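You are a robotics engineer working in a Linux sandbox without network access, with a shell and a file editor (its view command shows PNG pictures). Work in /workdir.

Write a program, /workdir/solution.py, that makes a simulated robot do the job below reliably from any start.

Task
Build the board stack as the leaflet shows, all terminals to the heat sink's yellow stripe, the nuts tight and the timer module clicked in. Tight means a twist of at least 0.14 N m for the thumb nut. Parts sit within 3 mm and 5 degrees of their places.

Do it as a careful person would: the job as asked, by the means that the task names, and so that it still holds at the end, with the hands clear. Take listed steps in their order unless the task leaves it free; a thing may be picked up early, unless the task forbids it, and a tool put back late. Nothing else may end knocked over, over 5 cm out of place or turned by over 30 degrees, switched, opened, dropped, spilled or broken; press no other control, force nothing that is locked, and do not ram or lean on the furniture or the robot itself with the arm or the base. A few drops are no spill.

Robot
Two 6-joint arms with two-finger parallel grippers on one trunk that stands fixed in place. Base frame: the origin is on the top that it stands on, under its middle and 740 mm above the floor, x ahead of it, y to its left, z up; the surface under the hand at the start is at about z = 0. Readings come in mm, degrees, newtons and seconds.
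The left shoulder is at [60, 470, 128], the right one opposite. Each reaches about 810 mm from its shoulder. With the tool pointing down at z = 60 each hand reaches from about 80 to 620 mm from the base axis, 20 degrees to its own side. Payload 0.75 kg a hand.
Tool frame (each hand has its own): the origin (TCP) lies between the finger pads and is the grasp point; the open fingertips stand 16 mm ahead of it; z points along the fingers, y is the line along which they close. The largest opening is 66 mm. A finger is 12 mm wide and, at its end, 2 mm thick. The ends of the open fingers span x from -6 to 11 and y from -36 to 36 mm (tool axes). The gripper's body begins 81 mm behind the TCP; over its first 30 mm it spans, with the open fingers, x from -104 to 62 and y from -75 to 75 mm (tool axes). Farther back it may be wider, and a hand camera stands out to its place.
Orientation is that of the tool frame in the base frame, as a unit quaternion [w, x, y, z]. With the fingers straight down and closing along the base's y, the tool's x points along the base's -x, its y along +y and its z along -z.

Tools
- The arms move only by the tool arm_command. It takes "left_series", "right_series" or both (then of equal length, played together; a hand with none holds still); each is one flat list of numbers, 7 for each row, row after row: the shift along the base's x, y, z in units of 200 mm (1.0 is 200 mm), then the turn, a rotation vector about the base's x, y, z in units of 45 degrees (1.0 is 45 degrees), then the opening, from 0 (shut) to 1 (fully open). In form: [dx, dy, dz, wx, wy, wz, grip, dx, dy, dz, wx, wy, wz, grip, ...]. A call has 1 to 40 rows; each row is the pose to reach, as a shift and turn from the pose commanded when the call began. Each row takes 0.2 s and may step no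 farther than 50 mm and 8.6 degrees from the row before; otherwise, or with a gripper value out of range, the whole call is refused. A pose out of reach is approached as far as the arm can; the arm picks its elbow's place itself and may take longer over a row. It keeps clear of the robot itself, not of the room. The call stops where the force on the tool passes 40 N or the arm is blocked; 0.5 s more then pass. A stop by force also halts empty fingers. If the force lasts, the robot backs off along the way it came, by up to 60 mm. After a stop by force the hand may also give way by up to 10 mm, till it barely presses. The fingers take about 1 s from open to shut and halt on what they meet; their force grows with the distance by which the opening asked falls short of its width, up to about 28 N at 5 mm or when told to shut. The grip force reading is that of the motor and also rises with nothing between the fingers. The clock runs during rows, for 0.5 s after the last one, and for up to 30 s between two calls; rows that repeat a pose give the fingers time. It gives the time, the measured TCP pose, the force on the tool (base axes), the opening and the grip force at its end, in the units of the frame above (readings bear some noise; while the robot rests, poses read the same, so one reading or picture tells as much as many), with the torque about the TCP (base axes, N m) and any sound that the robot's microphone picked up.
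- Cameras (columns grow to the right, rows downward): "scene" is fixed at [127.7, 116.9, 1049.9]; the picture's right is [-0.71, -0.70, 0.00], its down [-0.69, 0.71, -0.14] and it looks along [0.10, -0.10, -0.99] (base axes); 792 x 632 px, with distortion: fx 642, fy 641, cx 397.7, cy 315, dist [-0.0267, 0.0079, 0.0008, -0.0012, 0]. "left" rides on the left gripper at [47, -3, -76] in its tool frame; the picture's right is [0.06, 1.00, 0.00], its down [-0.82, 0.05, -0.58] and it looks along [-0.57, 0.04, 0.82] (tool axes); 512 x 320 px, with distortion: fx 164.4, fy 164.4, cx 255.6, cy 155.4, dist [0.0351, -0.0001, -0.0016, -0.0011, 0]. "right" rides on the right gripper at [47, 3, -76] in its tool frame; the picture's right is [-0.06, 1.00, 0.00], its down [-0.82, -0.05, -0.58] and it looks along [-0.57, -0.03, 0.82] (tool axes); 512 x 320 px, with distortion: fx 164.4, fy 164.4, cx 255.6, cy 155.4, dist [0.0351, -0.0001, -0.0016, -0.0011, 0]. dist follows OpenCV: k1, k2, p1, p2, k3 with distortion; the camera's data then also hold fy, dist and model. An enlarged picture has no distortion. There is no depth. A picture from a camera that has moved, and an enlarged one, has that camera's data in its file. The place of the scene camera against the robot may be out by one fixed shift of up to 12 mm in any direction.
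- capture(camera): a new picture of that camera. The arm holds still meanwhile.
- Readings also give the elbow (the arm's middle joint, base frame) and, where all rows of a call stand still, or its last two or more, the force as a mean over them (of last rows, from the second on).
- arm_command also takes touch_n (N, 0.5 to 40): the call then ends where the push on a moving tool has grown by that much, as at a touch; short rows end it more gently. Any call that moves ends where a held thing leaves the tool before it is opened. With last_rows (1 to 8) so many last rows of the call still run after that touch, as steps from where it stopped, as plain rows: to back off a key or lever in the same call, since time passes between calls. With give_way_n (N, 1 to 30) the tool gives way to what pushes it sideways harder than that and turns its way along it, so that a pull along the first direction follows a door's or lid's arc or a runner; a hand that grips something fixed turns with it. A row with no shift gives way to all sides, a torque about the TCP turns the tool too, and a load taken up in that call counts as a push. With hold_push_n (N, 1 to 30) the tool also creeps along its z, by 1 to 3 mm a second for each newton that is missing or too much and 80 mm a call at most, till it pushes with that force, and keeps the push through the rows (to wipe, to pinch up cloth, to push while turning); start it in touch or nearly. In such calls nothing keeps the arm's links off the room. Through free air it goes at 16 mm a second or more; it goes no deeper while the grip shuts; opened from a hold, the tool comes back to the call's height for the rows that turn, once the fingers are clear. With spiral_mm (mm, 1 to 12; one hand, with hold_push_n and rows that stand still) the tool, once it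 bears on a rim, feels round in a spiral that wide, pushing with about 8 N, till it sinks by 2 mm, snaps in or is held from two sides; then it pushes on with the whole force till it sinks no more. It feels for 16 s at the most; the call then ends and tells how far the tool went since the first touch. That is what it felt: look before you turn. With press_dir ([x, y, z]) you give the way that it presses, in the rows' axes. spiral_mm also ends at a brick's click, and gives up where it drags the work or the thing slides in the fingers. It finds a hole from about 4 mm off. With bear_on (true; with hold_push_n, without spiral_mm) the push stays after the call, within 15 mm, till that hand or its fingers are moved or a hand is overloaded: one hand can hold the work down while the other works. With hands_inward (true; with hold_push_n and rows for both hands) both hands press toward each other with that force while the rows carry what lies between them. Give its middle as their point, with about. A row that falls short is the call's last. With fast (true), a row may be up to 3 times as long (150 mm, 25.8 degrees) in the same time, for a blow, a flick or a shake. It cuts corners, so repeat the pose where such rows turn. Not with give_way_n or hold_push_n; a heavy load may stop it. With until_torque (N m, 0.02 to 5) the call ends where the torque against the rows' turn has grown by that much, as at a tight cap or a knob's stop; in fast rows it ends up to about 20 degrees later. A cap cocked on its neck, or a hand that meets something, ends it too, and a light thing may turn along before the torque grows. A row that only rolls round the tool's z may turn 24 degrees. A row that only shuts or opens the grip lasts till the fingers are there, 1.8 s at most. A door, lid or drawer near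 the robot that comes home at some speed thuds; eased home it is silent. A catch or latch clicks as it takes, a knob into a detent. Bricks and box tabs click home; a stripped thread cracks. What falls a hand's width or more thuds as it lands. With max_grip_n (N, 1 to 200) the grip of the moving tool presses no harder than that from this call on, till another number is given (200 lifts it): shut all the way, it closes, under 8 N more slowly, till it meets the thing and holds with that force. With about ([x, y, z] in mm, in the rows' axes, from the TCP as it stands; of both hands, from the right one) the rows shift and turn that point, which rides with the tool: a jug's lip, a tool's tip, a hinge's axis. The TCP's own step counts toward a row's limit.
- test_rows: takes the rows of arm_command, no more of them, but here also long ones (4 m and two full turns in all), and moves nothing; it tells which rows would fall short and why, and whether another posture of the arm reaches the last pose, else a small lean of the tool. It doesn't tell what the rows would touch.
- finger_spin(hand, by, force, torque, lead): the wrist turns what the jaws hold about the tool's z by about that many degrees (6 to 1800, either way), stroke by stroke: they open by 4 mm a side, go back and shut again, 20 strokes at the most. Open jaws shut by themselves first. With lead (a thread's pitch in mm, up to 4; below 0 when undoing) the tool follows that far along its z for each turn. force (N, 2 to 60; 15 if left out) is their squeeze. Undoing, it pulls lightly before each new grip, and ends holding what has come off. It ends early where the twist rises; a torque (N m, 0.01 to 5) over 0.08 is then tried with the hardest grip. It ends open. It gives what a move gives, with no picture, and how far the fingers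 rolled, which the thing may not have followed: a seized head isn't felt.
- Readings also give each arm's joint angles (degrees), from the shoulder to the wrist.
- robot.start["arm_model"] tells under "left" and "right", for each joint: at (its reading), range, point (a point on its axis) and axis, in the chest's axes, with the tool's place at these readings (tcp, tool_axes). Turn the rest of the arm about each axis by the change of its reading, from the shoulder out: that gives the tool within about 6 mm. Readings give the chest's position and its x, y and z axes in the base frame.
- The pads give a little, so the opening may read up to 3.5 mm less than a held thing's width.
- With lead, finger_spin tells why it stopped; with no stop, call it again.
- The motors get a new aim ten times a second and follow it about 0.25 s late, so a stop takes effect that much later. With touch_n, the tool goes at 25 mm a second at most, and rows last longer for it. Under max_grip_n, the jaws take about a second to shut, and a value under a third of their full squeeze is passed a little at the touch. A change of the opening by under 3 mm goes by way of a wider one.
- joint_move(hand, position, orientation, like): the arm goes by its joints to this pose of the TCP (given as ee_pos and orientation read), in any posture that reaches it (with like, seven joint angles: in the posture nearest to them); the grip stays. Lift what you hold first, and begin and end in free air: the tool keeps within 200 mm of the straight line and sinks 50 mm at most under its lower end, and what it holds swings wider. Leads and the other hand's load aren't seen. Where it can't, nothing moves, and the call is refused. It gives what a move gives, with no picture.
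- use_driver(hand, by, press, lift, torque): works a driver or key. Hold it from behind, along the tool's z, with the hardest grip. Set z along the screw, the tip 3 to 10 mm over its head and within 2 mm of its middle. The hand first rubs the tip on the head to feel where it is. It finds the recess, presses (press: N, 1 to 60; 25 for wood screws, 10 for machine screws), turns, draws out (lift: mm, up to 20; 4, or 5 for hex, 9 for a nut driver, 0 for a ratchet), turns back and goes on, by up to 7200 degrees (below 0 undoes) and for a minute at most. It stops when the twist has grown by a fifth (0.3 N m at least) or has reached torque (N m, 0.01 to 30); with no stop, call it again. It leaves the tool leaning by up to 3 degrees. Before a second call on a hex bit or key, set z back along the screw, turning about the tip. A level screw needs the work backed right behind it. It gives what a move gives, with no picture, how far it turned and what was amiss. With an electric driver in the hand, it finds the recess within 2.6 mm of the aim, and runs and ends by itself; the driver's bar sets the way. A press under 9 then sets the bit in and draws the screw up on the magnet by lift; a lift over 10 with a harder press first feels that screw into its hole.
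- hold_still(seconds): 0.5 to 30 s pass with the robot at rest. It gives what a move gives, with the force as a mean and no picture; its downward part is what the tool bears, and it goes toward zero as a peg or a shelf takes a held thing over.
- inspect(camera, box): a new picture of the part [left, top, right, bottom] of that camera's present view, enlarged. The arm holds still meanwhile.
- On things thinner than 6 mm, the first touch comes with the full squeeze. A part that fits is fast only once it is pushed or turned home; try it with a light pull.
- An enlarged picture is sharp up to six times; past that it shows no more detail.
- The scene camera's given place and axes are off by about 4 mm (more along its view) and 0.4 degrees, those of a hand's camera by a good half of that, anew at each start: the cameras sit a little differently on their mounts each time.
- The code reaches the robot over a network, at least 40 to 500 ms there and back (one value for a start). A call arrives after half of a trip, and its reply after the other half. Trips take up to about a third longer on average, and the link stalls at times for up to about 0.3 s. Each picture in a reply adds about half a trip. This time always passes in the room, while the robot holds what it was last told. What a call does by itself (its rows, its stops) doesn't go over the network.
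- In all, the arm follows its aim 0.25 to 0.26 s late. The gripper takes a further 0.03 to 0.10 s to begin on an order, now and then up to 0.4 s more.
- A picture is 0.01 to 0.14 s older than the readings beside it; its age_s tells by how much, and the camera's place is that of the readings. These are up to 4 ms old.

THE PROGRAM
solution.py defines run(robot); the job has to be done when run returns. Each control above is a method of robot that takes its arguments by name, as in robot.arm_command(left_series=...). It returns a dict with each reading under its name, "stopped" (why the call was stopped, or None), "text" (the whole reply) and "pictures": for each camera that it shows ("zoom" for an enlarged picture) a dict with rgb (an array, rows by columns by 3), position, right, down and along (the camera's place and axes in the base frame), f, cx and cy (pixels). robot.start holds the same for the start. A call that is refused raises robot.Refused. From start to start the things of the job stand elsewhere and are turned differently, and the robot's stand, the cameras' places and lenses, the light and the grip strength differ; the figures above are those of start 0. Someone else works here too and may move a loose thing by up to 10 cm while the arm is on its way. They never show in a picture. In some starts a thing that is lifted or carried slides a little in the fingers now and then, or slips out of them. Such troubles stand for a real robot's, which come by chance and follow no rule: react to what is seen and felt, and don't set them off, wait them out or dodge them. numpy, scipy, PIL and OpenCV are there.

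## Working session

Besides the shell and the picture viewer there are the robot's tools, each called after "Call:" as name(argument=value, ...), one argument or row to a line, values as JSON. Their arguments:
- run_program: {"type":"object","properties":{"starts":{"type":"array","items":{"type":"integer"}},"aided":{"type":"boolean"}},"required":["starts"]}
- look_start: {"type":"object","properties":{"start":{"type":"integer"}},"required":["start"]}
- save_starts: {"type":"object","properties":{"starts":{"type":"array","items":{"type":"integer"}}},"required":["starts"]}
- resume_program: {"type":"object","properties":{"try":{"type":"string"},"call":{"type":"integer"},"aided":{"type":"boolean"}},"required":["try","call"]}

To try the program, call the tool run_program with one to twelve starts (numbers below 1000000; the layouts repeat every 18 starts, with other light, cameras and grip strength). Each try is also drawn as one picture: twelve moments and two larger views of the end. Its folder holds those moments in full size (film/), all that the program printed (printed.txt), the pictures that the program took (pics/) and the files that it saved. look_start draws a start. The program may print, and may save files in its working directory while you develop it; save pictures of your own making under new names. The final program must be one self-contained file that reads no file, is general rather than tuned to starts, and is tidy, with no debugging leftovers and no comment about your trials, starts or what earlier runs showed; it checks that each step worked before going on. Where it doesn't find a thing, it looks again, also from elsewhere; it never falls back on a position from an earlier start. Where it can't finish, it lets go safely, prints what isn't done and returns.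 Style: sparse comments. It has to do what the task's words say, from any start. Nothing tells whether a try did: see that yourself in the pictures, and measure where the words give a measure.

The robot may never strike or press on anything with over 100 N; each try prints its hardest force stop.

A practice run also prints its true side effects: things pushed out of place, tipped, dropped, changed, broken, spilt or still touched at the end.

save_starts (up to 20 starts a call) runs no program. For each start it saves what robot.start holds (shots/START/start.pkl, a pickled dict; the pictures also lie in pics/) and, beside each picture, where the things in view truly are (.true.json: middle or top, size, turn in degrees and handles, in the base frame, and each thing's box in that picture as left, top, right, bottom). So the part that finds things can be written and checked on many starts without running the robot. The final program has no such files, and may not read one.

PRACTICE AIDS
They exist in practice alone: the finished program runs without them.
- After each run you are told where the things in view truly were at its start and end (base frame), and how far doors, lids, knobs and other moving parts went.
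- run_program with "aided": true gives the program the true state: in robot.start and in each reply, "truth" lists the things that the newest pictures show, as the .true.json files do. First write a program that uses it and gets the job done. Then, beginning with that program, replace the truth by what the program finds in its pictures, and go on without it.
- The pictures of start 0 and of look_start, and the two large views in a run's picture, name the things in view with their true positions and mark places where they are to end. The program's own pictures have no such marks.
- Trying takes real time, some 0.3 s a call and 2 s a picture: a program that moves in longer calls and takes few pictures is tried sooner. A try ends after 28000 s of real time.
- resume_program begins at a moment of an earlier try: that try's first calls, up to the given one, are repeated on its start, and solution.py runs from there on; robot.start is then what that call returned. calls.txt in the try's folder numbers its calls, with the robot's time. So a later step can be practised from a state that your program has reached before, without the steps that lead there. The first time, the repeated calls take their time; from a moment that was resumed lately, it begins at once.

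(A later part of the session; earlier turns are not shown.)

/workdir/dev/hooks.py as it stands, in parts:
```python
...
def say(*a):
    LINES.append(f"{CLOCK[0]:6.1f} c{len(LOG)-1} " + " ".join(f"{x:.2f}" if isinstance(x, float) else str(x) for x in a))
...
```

```bash
cd /workdir; cat > tmp/d2.sh <<'E'
for d in runs/$1_*; do echo == $d; grep -E "SABOT|TROUBLE|FAILED|DONE|STOPPED|SOUND|examined|plan|NONE|Error" $d/say.txt | awk '/SABOT/{f=1} f' | sed -E 's/ +/ /g; s/\[ /[/g; s/stacking board //; s/^ ?[0-9.]+ //; s/([0-9])\.[0-9]? /\1 /g' | awk '{k=$2} k=="plan" && l=="plan" {next} {l=k; print}' | cut -c1-${2:-150}; done
E
bash tmp/d2.sh 037
```

```text
== runs/037_start0
c39 SABOTAGE studs green board 1.00 0.00
c44 TROUBLE Slip('the green board has fallen') 
c210 FAILED Lost('no green board was found')
== runs/037_start2
c39 SABOTAGE studs tan board 3.79 0.00
c44 TROUBLE Slip('the tan board has fallen') 
c54 examined [348 2 41.5] yaw 90 tilt 135 TRUTH [350.0, -10.0, 50.0] yaw 90 tilt 124
c54 plan tan board [349 2 42.] right 25.73 stopover leans 45 30 [517 -420 55.]
c56 examined [355 3 55.3] yaw -88 tilt 134 0.54/61 TRUTH [350.0, -10.0, 50.0] yaw 90 tilt 124
c56 plan tan board [356 3 55.] left 25.68 stopover leans 44 30 [499 305 53.]
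c59 examined [368 -20 33.1] yaw 92 tilt 128 0.78/76 TRUTH [350.0, -10.0, 50.0] yaw 90 tilt 124
c59 plan tan board [368 -21 33.] right 25.59 stopover leans 38 30 [517 -420 55.]
c62 fit_part tan board NONE [368 -20 33.1] yaw 92 tilt 128 TRUTH [350.0, -10.0, 50.0] yaw 90 tilt 124
c62 examined [365 -20 32.4] yaw 92 tilt 128 0.72/66 TRUTH [350.0, -10.0, 50.0] yaw 90 tilt 124
c62 plan tan board [366 -20 32.] right 25.59 stopover leans 38 30 [517 -420 55.]
c66 fit_part tan board NONE [365 -20 32.4] yaw 92 tilt 128 TRUTH [350.0, -10.0, 50.0] yaw 90 tilt 124
c69 TROUBLE Mistake('the tan board was not where it was expected') 0.53/63
c227 FAILED Lost('no tan board was found')
== runs/037_start3
c48 SABOTAGE studs blue board 0.74 22.43
c52 STOPPED short ["row 4 (row 4: the arm would meet the robot's body; short by 6 mm and 0 degrees)"]
c53 TROUBLE Slip('the blue board has fallen') 
c60 examined [198 -28 47.7] yaw 90 tilt 111 TRUTH [204.0, -11.0, 49.0] yaw 91 tilt 111
c60 plan blue board [199 -28 48.] right 25.33 stopover leans 21 30 [325 -516 55.]
c63 examined [197 -29 51.5] yaw 90 tilt 110 0.97/215 TRUTH [204.0, -11.0, 49.0] yaw 91 tilt 111
c63 plan blue board [198 -29 51.] right 25.32 stopover leans 20 30 [325 -516 55.]
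c67 examined [197 -28 52.3] yaw 90 tilt 110 0.93/137 TRUTH [204.0, -11.0, 49.0] yaw 91 tilt 111
c70 SABOTAGE set 103 -1.00
c75 TROUBLE Slip('the blue board has fallen') 
c84 fit_part blue board NONE [512 -312 19.2] yaw 0 tilt 0 TRUTH [490.0, -310.0, 25.0] yaw 90 tilt 111
c88 examined [483 -328 32.2] yaw 90 tilt 110 TRUTH [490.0, -310.0, 25.0] yaw 90 tilt 111
c88 plan blue board [483 -328 32.] right 25.20 stopover leans 20 30 [357 -524 55.]
c90 examined [484 -327 27.4] yaw 90 tilt 110 0.90/152 TRUTH [490.0, -310.0, 25.0] yaw 90 tilt 111
c90 plan blue board [485 -328 27.] right 25.23 stopover leans 20 30 [56 -279 55.]
c94 examined [485 -327 27.7] yaw 90 tilt 110 0.94/207 TRUTH [490.0, -310.0, 25.0] yaw 90 tilt 111
c97 SABOTAGE set 135 -1.00
c102 TROUBLE Slip('the blue board has fallen') 
c111 examined [277 -493 14 ] yaw -0 tilt 171 TRUTH [289.0, -476.0, 9.0] yaw -1 tilt 172
c111 plan blue board [277 -493 14.] right 31.90 stopover leans 36 70 [484 -297 123.]
c113 examined [276 -493 14.5] yaw -0 tilt 171 1.00/121 TRUTH [289.0, -476.0, 9.0] yaw -1 tilt 172
c113 plan blue board [277 -493 15.] right 31.90 stopover leans 36 70 [484 -297 123.]
c116 examined [277 -493 14.1] yaw -0 tilt 171 0.96/101 TRUTH [289.0, -476.0, 9.0] yaw -1 tilt 172
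c124 STOPPED arm_command stopped in row 19 (right hand): the held thing left the tool; the commanded pose is now the measured one
c126 plan blue board [484 -331 1.] right 0.97 leans 0 0 [193 -25 52.]
c129 examined [483 -324 1.2] yaw -100 tilt 0 0.21/61 TRUTH [495.0, -307.0, 9.0] yaw -101 tilt 0
c129 plan blue board [483 -325 1.] right 0.87 leans 0 0 [193 -25 52.]
c132 examined [483 -325 1.5] yaw -101 tilt 0 0.97/254 TRUTH [495.0, -307.0, 9.0] yaw -101 tilt 0
c135 DONE all
== runs/037_start5
c39 SABOTAGE studs blue board 0.85 0.00
c44 TROUBLE Slip('the blue board has fallen') 
c53 examined [292 45 33.7] yaw 90 tilt 90 TRUTH [298.0, 43.0, 50.0] yaw -90 tilt 121
c53 plan blue board [292 45 34.] left 25.14 stopover leans 0 30 [168 23 55.]
c55 fit_part blue board NONE [292 45 33.7] yaw 90 tilt 90 TRUTH [298.0, 43.0, 50.0] yaw -90 tilt 121
c55 examined [294 46 30.6] yaw 89 tilt 92 0.80/147 TRUTH [298.0, 43.0, 50.0] yaw -90 tilt 121
c55 plan blue board [295 46 31.] left 25.14 stopover leans 2 30 [168 23 55.]
c59 fit_part blue board NONE [294 46 30.6] yaw 89 tilt 92 TRUTH [298.0, 43.0, 50.0] yaw -90 tilt 121
c59 examined [294 46 35.6] yaw 90 tilt 91 0.74/98 TRUTH [298.0, 43.0, 50.0] yaw -90 tilt 121
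c64 TROUBLE Trouble('the fingers missed the blue board') 
c67 plan blue board [295 46 36.] left 25.18 stopover leans 1 30 [161 21 55.]
c70 examined [292 39 45 ] yaw -90 tilt 90 0.67/93 TRUTH [283.0, 43.0, 53.0] yaw -90 tilt 93
c70 plan blue board [292 40 45.] left 25.21 stopover leans 14 30 [161 21 51.]
c74 fit_part blue board NONE [292 39 45 ] yaw -90 tilt 90 TRUTH [283.0, 43.0, 53.0] yaw -90 tilt 93
c74 examined [292 40 44.6] yaw -90 tilt 91 0.66/92 TRUTH [283.0, 43.0, 53.0] yaw -90 tilt 93
c77 SABOTAGE set 103 1.00
c82 TROUBLE Slip('the blue board has fallen') 
c91 examined [161 22 27.3] yaw -87 tilt 99 TRUTH [151.0, 20.0, 28.0] yaw -88 tilt 99
c91 plan blue board [161 23 27.] right 25.19 stopover leans 9 30 [469 -372 51.]
c94 examined [160 21 28.1] yaw -87 tilt 99 0.97/238 TRUTH [151.0, 20.0, 28.0] yaw -88 tilt 99
c94 plan blue board [161 21 28.] right 25.19 stopover leans 9 30 [469 -372 51.]
c98 examined [161 22 28.3] yaw -87 tilt 99 0.85/138 TRUTH [151.0, 20.0, 28.0] yaw -88 tilt 99
c102 SABOTAGE set 135 1.00
c107 TROUBLE Slip('the blue board has fallen') 
c116 examined [475 -386 12.8] yaw 30 tilt 176 TRUTH [471.0, -389.0, 9.0] yaw 30 tilt 172
c116 plan blue board [475 -387 13.] right 36.73 stopover leans 35 70 [165 67 123.]
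c118 examined [476 -386 14.1] yaw 30 tilt 175 0.98/113 TRUTH [471.0, -389.0, 9.0] yaw 30 tilt 172
c118 plan blue board [476 -386 14.] right 45.01 stopover leans 4 0 [180 28 26.]
c121 examined [475 -386 15 ] yaw 30 tilt 172 0.99/132 TRUTH [471.0, -389.0, 9.0] yaw 30 tilt 172
c130 plan blue board [180 41 15.] right 32.07 stopover leans 35 70 [93 -214 118.]
c132 fit_part blue board NONE [180 40 15.2] yaw 89 tilt 179 TRUTH [175.0, 39.0, 9.0] yaw 89 tilt 172
c132 examined [177 39 13.1] yaw 89 tilt 179 0.68/100 TRUTH [175.0, 39.0, 9.0] yaw 89 tilt 172
c132 plan blue board [178 40 13.] right 32.03 stopover leans 34 70 [93 -214 118.]
c135 fit_part blue board NONE [177 39 13.1] yaw 89 tilt 179 TRUTH [175.0, 39.0, 9.0] yaw 89 tilt 172
c135 examined [178 40 14.5] yaw 89 tilt 179 0.65/91 TRUTH [175.0, 39.0, 9.0] yaw 89 tilt 172
c143 STOPPED arm_command stopped in row 19 (right hand): the held thing left the tool; the commanded pose is now the measured one
c144 plan blue board [63 -196 1.] right 2.63 leans 20 20 [309 41 54.]
c147 examined [69 -215 1.8] yaw -52 tilt 0 0.20/51 TRUTH [65.0, -217.0, 9.0] yaw -53 tilt 0
c147 plan blue board [69 -216 2.] right 2.44 leans 19 20 [309 41 54.]
c150 examined [68 -215 1.5] yaw -52 tilt 0 0.91/200 TRUTH [65.0, -217.0, 9.0] yaw -53 tilt 0
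c153 DONE all
```

```bash
cd /workdir && ./build.sh && python3 dev/lint.py; wc -l src/*.py; cat src/35_spot.py
```

```text
unused globals ['run']
unused attrs ['__lt__']
unknown attrs ['FIRM', 'LIGHT', 'LOOSE', 'REACH']
long lines 0
   108 src/10_math.py
   110 src/20_shape.py
   224 src/25_parts.py
   143 src/30_view.py
   356 src/35_spot.py
    42 src/40_kin.py
   344 src/45_arm.py
   349 src/50_world.py
   603 src/60_job.py
  2279 total
# ---------------------------------------------------------------- finding things

def straightened(picture):
    K = np.array([[picture["f"], 0, picture["cx"]], [0, picture["f"], picture["cy"]], [0, 0, 1]])
    lens = K.copy()
    lens[1, 1] = picture.get("fy", picture["f"])
    dist = np.array(picture.get("dist", np.zeros(5)), float)
    return {**picture, "rgb": cv2.undistort(np.asarray(picture["rgb"]), lens, dist, None, K)}


def grid_points(xs, ys, z=0.0):
    return np.stack(np.meshgrid(xs, ys, [z]), -1).reshape(-1, 3).astype(float)


CELL, PATCH = 4, 170
TABLE = grid_points(np.arange(-140, 660, CELL), np.arange(-600, 600, CELL))


@functools.cache
def board_patches(kind, step):
    """Points on a board's bare ends, terminals and fittings by the name of their colour, and points round it."""
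    def span(middle, half):
        return np.linspace(middle - half, middle + half, int(2 * half / step) + 1)

    def points(z, *patches):
        return np.vstack([grid_points(span(x, w), span(y, h), z) for x, y, w, h in patches])

    patches = {kind: points(0, (-59, 0, 9, 24), (59, 0, 9, 24)), "terminals": points(11, (0, -20, 42, 5))}
    for name in {"coil", "relay"} & set(kind.fittings):
        patches[name] = points(15, *[(x, 12, 9, 9) for x, f in zip(FITTINGS_X, kind.fittings) if f == name])
    return patches, points(0, (-82, 0, 6, 25), (82, 0, 6, 25), (0, 42, 60, 4), (0, -44, 60, 4))


@functools.cache
def board_pattern(kind, yaw):
    """Kernels that weigh a plan view for each of the board's colours."""
    def kernel(X):
        x, y, _ = turn(EZ, yaw) @ X.T
        return (np.histogram2d(y, x, [np.arange(-25.5, 26) * CELL] * 2)[0] / len(X)).astype(np.float32)

    patches, rim = board_patches(kind, 1)
    return [(name, kernel(X) - kernel(rim)) for name, X in patches.items()]


def table_colour(views):
    """The commonest light, greyish colour where the views meet the table."""
    X = grid_points(np.arange(40, 420, 6), np.arange(-420, 420, 6))
    rgb = np.vstack([v.rgb[tuple(v.project(X[v.shows(X)]).astype(int).T[::-1])] for v in views]) + 1.0
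    hue = np.log(rgb[:, ::2] / rgb[:, 1:2])
    keep = (rgb[:, 1] > 0.6 * np.percentile(rgb[:, 1], 90)) & (np.abs(hue) < 0.35).all(1)
    rgb, hue = rgb[keep], hue[keep]
    centre = np.median(hue[hue[:, 0] <= np.percentile(hue[:, 0], 60)], 0)
    for _ in range(4):
        near = norm(hue - centre, axis=1) < 0.05
        centre = hue[near].mean(0)
    return np.median(rgb[near], 0)


class Blob:
    """A patch of a mask: its middle at a given height, and its size (mm) across the view."""

    def __init__(self, view, pixels, z):
        self.pixels = pixels
        self.p = view.at_height(pixels.mean(0), z)
        ray = self.p - view.T[:3, 3]
        flat = (view.rays(pixels) * norm(ray) @ swing(EZ, unit(ray) + 1e-6))[:, :2]
        self.area = len(pixels) / view.scale(self.p) ** 2 * (unit(ray) @ view.T[:3, 2])
        self.width, self.length = np.sort(cv2.minAreaRect(flat.astype(np.float32))[1]) + 1 / view.scale(self.p)
        centre, (u, v), yaw = cv2.minAreaRect(view.at_height(pixels, z)[:, :2].astype(np.float32))
        self.footprint = pose([*centre, z], turn(EZ, yaw + 90 * (u < v)))
        self.span = max(u, v), min(u, v)
        self.whole = (pixels.min(0) > 0).all() and (pixels.max(0) < view.size - 1).all()


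class Colours:
    """A view's colours against the table's: red and blue as log ratios to green, and lightness."""

    def __init__(self, view, table):
        self.view = view
        level = np.log((cv2.GaussianBlur(view.rgb.astype(np.float32), (0, 0), 0.6) / table + 0.04) / 1.04)
        level = level.astype(np.float32)
        self.red, self.blue = level[..., 0] - level[..., 1], level[..., 2] - level[..., 1]
        self.light = level.max(2)
        self.grain = float(np.clip(view.scale(view.at_height(view.size / 2, 0)), 0.4, 12))
        red, blue, light = self.red, self.blue, self.light
        self.bare = (np.abs(red) < 0.05) & (np.abs(blue) < 0.1) & (light > -0.5)
        self.dark = (light < -0.55) & (np.hypot(red, blue) < 0.22)
        self.yellow = (blue < -0.55) & (red > 0.05) & (red < 0.42) & (light > -0.25)
        self.gleam = light - self.background(light)
        warm = red - self.background(red) > 0.035
        self.pale = warm & (red < 0.17) & (np.abs(blue + 0.04) < 0.12) & (self.gleam > -0.15)
        green = (red < -0.12) & (blue < -0.12) & (light > -1.2)
        self.masks = {TAN: (red > 0.11) & (red < 0.36) & (blue < -0.1) & (blue > -0.55) & (light > -0.6),
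                      GREEN: green,
                      BLUE: (blue > 0.2) & (red < 0) & (light > -0.5),
                      "terminals": green,
                      "coil": (red > 0.16) & (light < -0.1),
                      "relay": (red > 0.03) & (red < 0.2) & (blue < -0.05) & (light > -0.3),
                      SPACER: self.pale,
                      NUT: (blue < -0.36) & (red > 0.1) & (red < 0.45) & (light > -0.95),
                      TIMER: (red > 0.47) & (light > -0.45)}

    def matches(self, kind, T):
        """Whether the top of a part at T shows in its own colour."""
        X = board_patches(kind, 7)[0][kind] if kind.is_board else kind.hull * (0.75, 0.75, 0) + kind.top * EZ
        seen = self.share(self.masks[kind], apply(T, X))
        return np.nansum(seen) > 0.2 * np.isfinite(seen).sum()

    def matches_back(self, kind, T):
        """Whether a board at T shows its own colour also where its terminals and fittings are."""
        seen = [self.share(self.masks[kind], apply(T, X * (1, 1, 0))) for X in board_patches(kind, 7)[0].values()]
        return all(np.nansum(patch) >= 0.5 * np.isfinite(patch).sum() for patch in seen)

    def bare_under(self, part):
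        """Whether bare table shows where most of the part should be."""
        X = apply(part.T, part.kind.hull * (0.8, 0.6, 0))
        return np.nansum(self.share(self.bare, X)) > 0.5 * len(X)

    def background(self, channel):
        size = (int(70 * self.grain) | 1,) * 2
        weight = self.bare.astype(np.float32)
        return cv2.blur(channel * weight, size) / (cv2.blur(weight, size) + 0.01)

    def share(self, mask, X):
        """Which of the points show the mask; nan where they are out of sight."""
        seen = self.view.shows(X)
        out = np.full(len(X), np.nan)
        out[seen] = mask[tuple(np.round(self.view.project(X[seen])).astype(int).T[::-1])]
        return out

    def blobs(self, mask, z, close=0.0, least=20):
        mask = mask.astype(np.uint8)
        for operation, mm in ((cv2.MORPH_OPEN, 0.8), (cv2.MORPH_CLOSE, close)):
            k = int(mm * self.grain) | 1
            mask = cv2.morphologyEx(mask, operation, cv2.getStructuringElement(cv2.MORPH_ELLIPSE, (k, k)))
        count, labels, stats, _ = cv2.connectedComponentsWithStats(mask)
        return [Blob(self.view, np.argwhere(labels == i)[:, ::-1], z) for i in range(1, count)
                if stats[i, cv2.CC_STAT_AREA] > max(6, 0.3 * least * self.grain ** 2)]

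    def on_colour(self, blob):
        """Whether the blob is ringed by strong colour, as print on a thing is."""
        ways = np.array([turn(EZ, a)[:2, 0] for a in range(0, 360, 15)])
        ring = blob.pixels[(blob.pixels @ ways.T).argmax(0)] + ways * (1 + self.view.scale(blob.p))
        return (pick_pixels(np.hypot(self.red, self.blue), ring[None]) > 0.2).mean() > 0.5

    def stripes(self):
        yellowish = self.yellow | (self.blue < -0.3) & (self.red > 0.05) & (self.light > -0.1)
        return [b.footprint for b in self.blobs(yellowish, SINK_TOP, 7) if 60 < b.span[0] < 125 and b.span[1] < 20]

    def backs(self, kind, z):
        """Where, at this height, the back or the edge of such a board may be."""
        return [b.footprint for b in self.blobs(self.masks[kind], z, 8, 500) if 115 < b.length < 180 and b.width < 72]

    def boards(self, kinds, possible):
        """Where each board's pattern of colours fits best, with how well it does."""
        seen = TABLE[self.view.shows(TABLE + 10 * EZ)]
        if not len(seen):
            return []
        xs, ys = (np.arange(a - 20, b + 21, CELL) for a, b in zip(seen.min(0)[:2], seen.max(0)[:2]))
        X = grid_points(xs, ys)
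        layers = {name: np.nan_to_num(self.share(self.masks[name], X + z * EZ)).reshape(len(ys), -1).astype(np.float32)
                  for name, z in ((TAN, 8), (GREEN, 8), (BLUE, 10), ("terminals", 16), ("coil", 19), ("relay", 21))}
        allowed, found = possible(X + 10 * EZ), []
        for kind in kinds:
            found += [(0.301, Part(kind, T)) for T in self.backs(kind, 15) if possible(T[None, :3, 3])[0]]
            if min(layers[kind].sum(), layers["terminals"].sum()) < 12:
                continue
            scores = []
            for yaw in range(0, 360, 10):
                ends, terminals, *fittings = (np.maximum(cv2.filter2D(layers[name], -1, kernel, borderType=0), 0)
                                              for name, kernel in board_pattern(kind, yaw))
                scores.append(((ends + 0.02) * terminals * np.mean(fittings, 0)).ravel() ** (1 / 3) * allowed)
            yaw, at = np.unravel_index(np.argmax(scores), np.shape(scores))
            found.append((scores[yaw][at], Part(kind, pose(X[at] + 9 * EZ, turn(EZ, 10 * yaw)))))
        return sorted(found, key=lambda f: -f[0])

    def board_poses(self, kind, guess):
        """Poses near the guess, however turned, that best match the board's colours, by a random search."""
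        patches, rim = board_patches(kind, 7)
        blur = 2 * self.view.scale(guess)
        layers = {name: cv2.GaussianBlur(self.masks[name].astype(np.float32), (0, 0), blur) for name in patches}
        spread, chance = np.r_[15, 15, 25, np.radians([30, 30, 30])], np.random.default_rng(0)
        for yaw in range(0, 360, 60):
            best = np.zeros((1, 6))
            for scale in 0.68 ** np.arange(8):
                x = best[chance.integers(len(best), size=700)] + scale * spread * chance.normal(size=(700, 6))
                p = guess + x[:, :3] @ self.view.T[:3, :3].T
                R = Rotation.from_rotvec(x[:, 3:]).as_matrix() @ turn(EZ, yaw)
                outside, *inside = (self.view.project(X @ R.transpose(0, 2, 1) + p[:, None])
                                    for X in (rim, *patches.values()))
                score = sum(pick_pixels(layer, uv).mean(1) - pick_pixels(layer, outside).mean(1) / 2
                            for layer, uv in zip(layers.values(), inside))
                best = x[np.argsort(-score)[:20]]
            yield score.max(), [pose(p[i], R[i]) for i in np.argsort(-score)[:8]]

    def newcomers(self, before, kind):
        """Where something that may be of this kind has turned up since the view before."""
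        change = norm([self.red - before.red, self.blue - before.blue, self.light - before.light], axis=0)
        mask = (change > 0.1) & (~(self.bare | self.dark) if kind.is_board else self.masks[kind])
        blobs = self.blobs(cv2.medianBlur(mask.astype(np.uint8), 3), 0, kind.radius / 4)
        return [b.p for b in blobs if 0.15 < b.area / kind.radius ** 2 < 4 and b.length < 3 * kind.radius]

    def parts(self, boards, possible):
        """Rough guesses at the small parts and these boards, at places that possible(points) allows."""
        found, covered = [], np.zeros(self.red.shape, np.uint8)
        for score, part in self.boards(boards, possible):
            if score > 0.3 and all(norm(part.p - other.p) > 55 for other in found):
                found.append(part)
                hull = self.view.project(apply(part.T, part.kind.hull * (1.05, 1.1, 1)))
                cv2.fillConvexPoly(covered, cv2.convexHull(hull.astype(np.int32)), 1)
        sizes = (TIMER, (260, 1150), 48, 15), (NUT, (130, 520), 31, 11), (SPACER, (45, 430), 36, 7)
        for kind, area, length, width in sizes:
            for b in self.blobs(self.masks[kind], kind.foot + 2, 5 if kind is SPACER else 1.5, area[0]):
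                u, v = b.pixels.T
                if not (area[0] < b.area < area[1] and b.length < length and b.width > width and b.whole):
                    continue
                if covered[v, u].mean() > 0.6 or not possible(b.p[None])[0]:
                    continue
                if kind is SPACER and (np.percentile(self.gleam[v, u], 90) < 0.1 or self.on_colour(b)):
                    continue
                found.append(Part(kind, pose(b.p)))
                cv2.fillConvexPoly(covered, cv2.convexHull(b.pixels.astype(np.int32)), 1)
        return found


def fit_sink(view, guess, doubt):
    """The best fit of the heat sink within about doubt mm of the guess."""
    spread, fits = np.repeat((doubt, doubt / 6), 3), []
    for up, x, y, z in sorted(itertools.product((0, -1, 1), repeat=4), key=norm)[:int(1.6 * doubt)]:
        start = nudged(guess, np.array([0, 0, up / 4, x / 700, y / 700, z / 600]) * doubt)
        fit = Fit([view], SINK, guess, spread, 1 + doubt / 10, view.slide(SINK, start, 1.3 * doubt))
        fits.append(Fit([view], SINK, guess, 5 * spread, 1 + doubt / 30, fit.T))
        if fits[-1].share > 0.8:
            break
    return max(fits, key=lambda f: f.share)


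def find_sink(colours):
    """The heat sink's pose, by the best fit to a yellow stripe in view, or None."""
    guesses = [stripe @ pose(R=turn(EZ, flip)) @ pose((0, 33.3, -SINK_TOP))
               for stripe in colours.stripes() for flip in (0, 180)]
    fit = max((fit_sink(colours.view, guess, 15) for guess in guesses), key=lambda f: f.count, default=None)
    if fit and fit.share > 0.55:
        return pose(colours.view.at_height(colours.view.project(fit.T[:3, 3]), 0), turn(EZ, heading(fit.T[:3, 0])))
    return None


def find_leaflet(all_colours, sink):
    """The pose of the leaflet: where a sheet's outline best parts pale from not pale."""
    lean = turn(EY, LEAFLET_LEAN)
    along, up = np.linspace(-200, 200, 21), np.linspace(10, 110, 6)
    inside = np.array([(0, y, 9) for y in along] + [(0, s * 202, z) for z in up for s in (-1, 1)]) @ lean.T
    outside = inside + np.array([(-14, 0, -8)] * len(along) + [(0, s * 20, 0) for _ in up for s in (-1, 1)])
    sheets = [c.pale & (c.light > 0.05) for c in all_colours]

    def best(middle, reach, step, yaws):
        feet = middle + grid_points(*[np.arange(-reach, reach + 1, step)] * 2)
        scores = np.zeros((len(yaws), len(feet)))
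        for (i, yaw), (c, sheet) in itertools.product(enumerate(yaws), zip(all_colours, sheets)):
            a, b = (c.share(sheet, (feet[:, None] + X @ turn(EZ, yaw).T).reshape(-1, 3)) for X in (inside, outside))
            scores[i] += np.nan_to_num(a - b).reshape(len(feet), -1).sum(1)
        i, k = np.nonzero(scores >= scores.max() - 1)
        return feet[k].mean(0), yaws[i].mean()

    foot, yaw = best(sink[:3, 3] + 200 * EX, 130, 13, np.arange(-15, 16, 5))
    foot, yaw = best(foot, 12, 4, yaw + np.arange(-4, 5, 2))
    return pose(foot, turn(EZ, yaw) @ lean)


def resting_poses(colours, kind, guess):
    """Groups of ways that a part may lie at a rough guess, the likely ones first."""
    def turned(R, z, yaws):
        return [pose(colours.view.at_height(pixel, floor + z), turn(EZ, yaw) @ R) for yaw in yaws]

    pixel, floor = colours.view.project(guess[:3, 3]), guess[2, 3] - kind.foot - 2
    floor *= floor > 12 + 12 * kind.is_board
    if kind.is_board:
        tilts = [(EZ, 0, 2), (EZ, 0, 16)] + [(a, s * d, 11) for a, d in ((EX, 17), (EY, 8), (EX + EY, 8), (EX - EY, 8))
                                             for s in (-1, 1)]
        for yaw in heading(guess[:3, 0]) + np.array([0, 7, -7]):
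            yield [T for axis, tilt, z in tilts for T in turned(turn(axis, tilt), z, [yaw])]
        rolls = [(0, 5), (25, 16), (-25, 16), (180, 16)]
        rolls += [(s * roll, z) for roll in (55, 80, 104, 135) for s in (-1, 1) for z in (28, 48)]
        for back in colours.backs(kind, floor + 20):
            pixel, yaw = colours.view.project(back[:3, 3]), heading(back[:3, 0])
            yield [T for roll, z in rolls for T in turned(turn(EX, roll), z, (yaw, yaw + 180))]
        for _, poses in sorted(colours.board_poses(kind, guess[:3, 3]), key=lambda found: -found[0]):
            yield poses
    elif kind is SPACER:
        yield turned(np.eye(3), 12, [0]) + turned(np.eye(3), 18, [0])
        yield [T for z in (6, 12) for T in turned(turn(EY, 90), z, range(0, 180, 12))]
        yield [T for tilt in (30, 60) for T in turned(turn(EY, tilt), 13, range(0, 360, 24))]
    elif kind is NUT:
        yield turned(np.eye(3), 9, [0]) + turned(turn(EY, 180), 9, [0])
        for tilts in ((50, 90), (25, 120, 150)):
            yield [T for tilt in tilts for T in turned(turn(EY, tilt), 10, range(0, 360, 24))]
    else:
        sides = ((EX, 90, 10.5), (EX, -90, 10.5), (EY, 90, 13), (EY, -90, 13), (EX, 180, 14))
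        yield turned(np.eye(3), 14, range(0, 360, 20))
        yield [T for axis, tilt, z in sides for T in turned(turn(axis, tilt), z, range(0, 360, 30))]
        for tilt in (25, 55, 120):
            yield [T for axis in (EX, -EX, EY, -EY) for T in turned(turn(axis, tilt), 17, range(0, 360, 30))]


def mark_shows(colours, T):
    """Whether the timer's yellow mark is where this pose puts it."""
    X = np.array([(x, -9, 14.2) for x in (-3, 0, 3)] + [(x, -11, z) for x in (-2, 2) for z in (-2, 4, 10)])
    eye = apply(inv(T), colours.view.T[:3, 3])
    X = X[(unit(eye - X) * ([EZ] * 3 + [-EY] * 6)).sum(1) > 0.25]
    seen = colours.share((colours.blue < -0.5) & (colours.red < 0.45), apply(T, X)) if len(X) else np.zeros(0)
    if np.isfinite(seen).any():
        return np.nanmean(seen) > 0.6
    return np.nansum(colours.share(colours.yellow, apply(T, TIMER.hull * 0.8))) < 2


def plausible(colours, kind, fit):
    lowest = apply(fit.T, kind.hull)[:, 2].min()
    if fit.count < (80 if kind.is_board else 26) or lowest < (-3 if kind is SPACER else -9):
        return False
    if kind.is_board:
        side = unit(apply(inv(fit.T), colours.view.T[:3, 3]))[2]
        return side > 0.3 or (colours.matches if side > -0.2 else colours.matches_back)(kind, fit.T)
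    return kind is not TIMER or mark_shows(colours, fit.T)


def fit_part(colours, kind, guess):
    """The best fit of a resting part near a rough guess, or None."""
    view, best = colours.view, None
    spread, reaches = ((15, 15, 10, 12, 12, 10), [5]) if kind.is_board else ((8, 8, 4, 1, 1, 20), [2, 0.6])
    for poses in resting_poses(colours, kind, guess):
        for T in poses:
            start = view.slide(kind.shape, T, 22 if kind.is_board and T[2, 2] < 0.7 else 9)
            for reach in reaches:
                fit = Fit([view], kind.shape, T, spread, reach, start)
                if fit.share > 0.4:
                    fit = Fit([view], kind.shape, T, spread, reach / 2, fit.T)
                if (not best or fit.score > best.score) and plausible(colours, kind, fit):
                    best = fit
        if best and best.share > 0.75:
            break
    return best if best and best.share > 0.55 else None


def centred(view, shape, p, reach):
    """The point p, moved by up to reach mm onto an upright shape if that shows."""
    fit = Fit([view], shape, pose(p), (reach, reach, 0.1, 0.1, 0.1, 0.1), 0.5, view.slide(shape, pose(p), reach))
    return fit.T[:3, 3] if fit.share > 0.68 and fit.count > 30 or fit.share > 0.8 and fit.count > 16 else p


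def refit(view, kind, T, doubt, tilt=2.0):
    """The fit of a part that should be at T, within doubt mm and tilt degrees."""
    fits = [Fit([view], kind.shape, T, [doubt] * 3 + [tilt, tilt, 4], reach, start)
            for start in (T, view.slide(kind.shape, T, 1.5 * doubt)) for reach in (0.7, 2)]
    return max(fits, key=lambda f: f.share)
```

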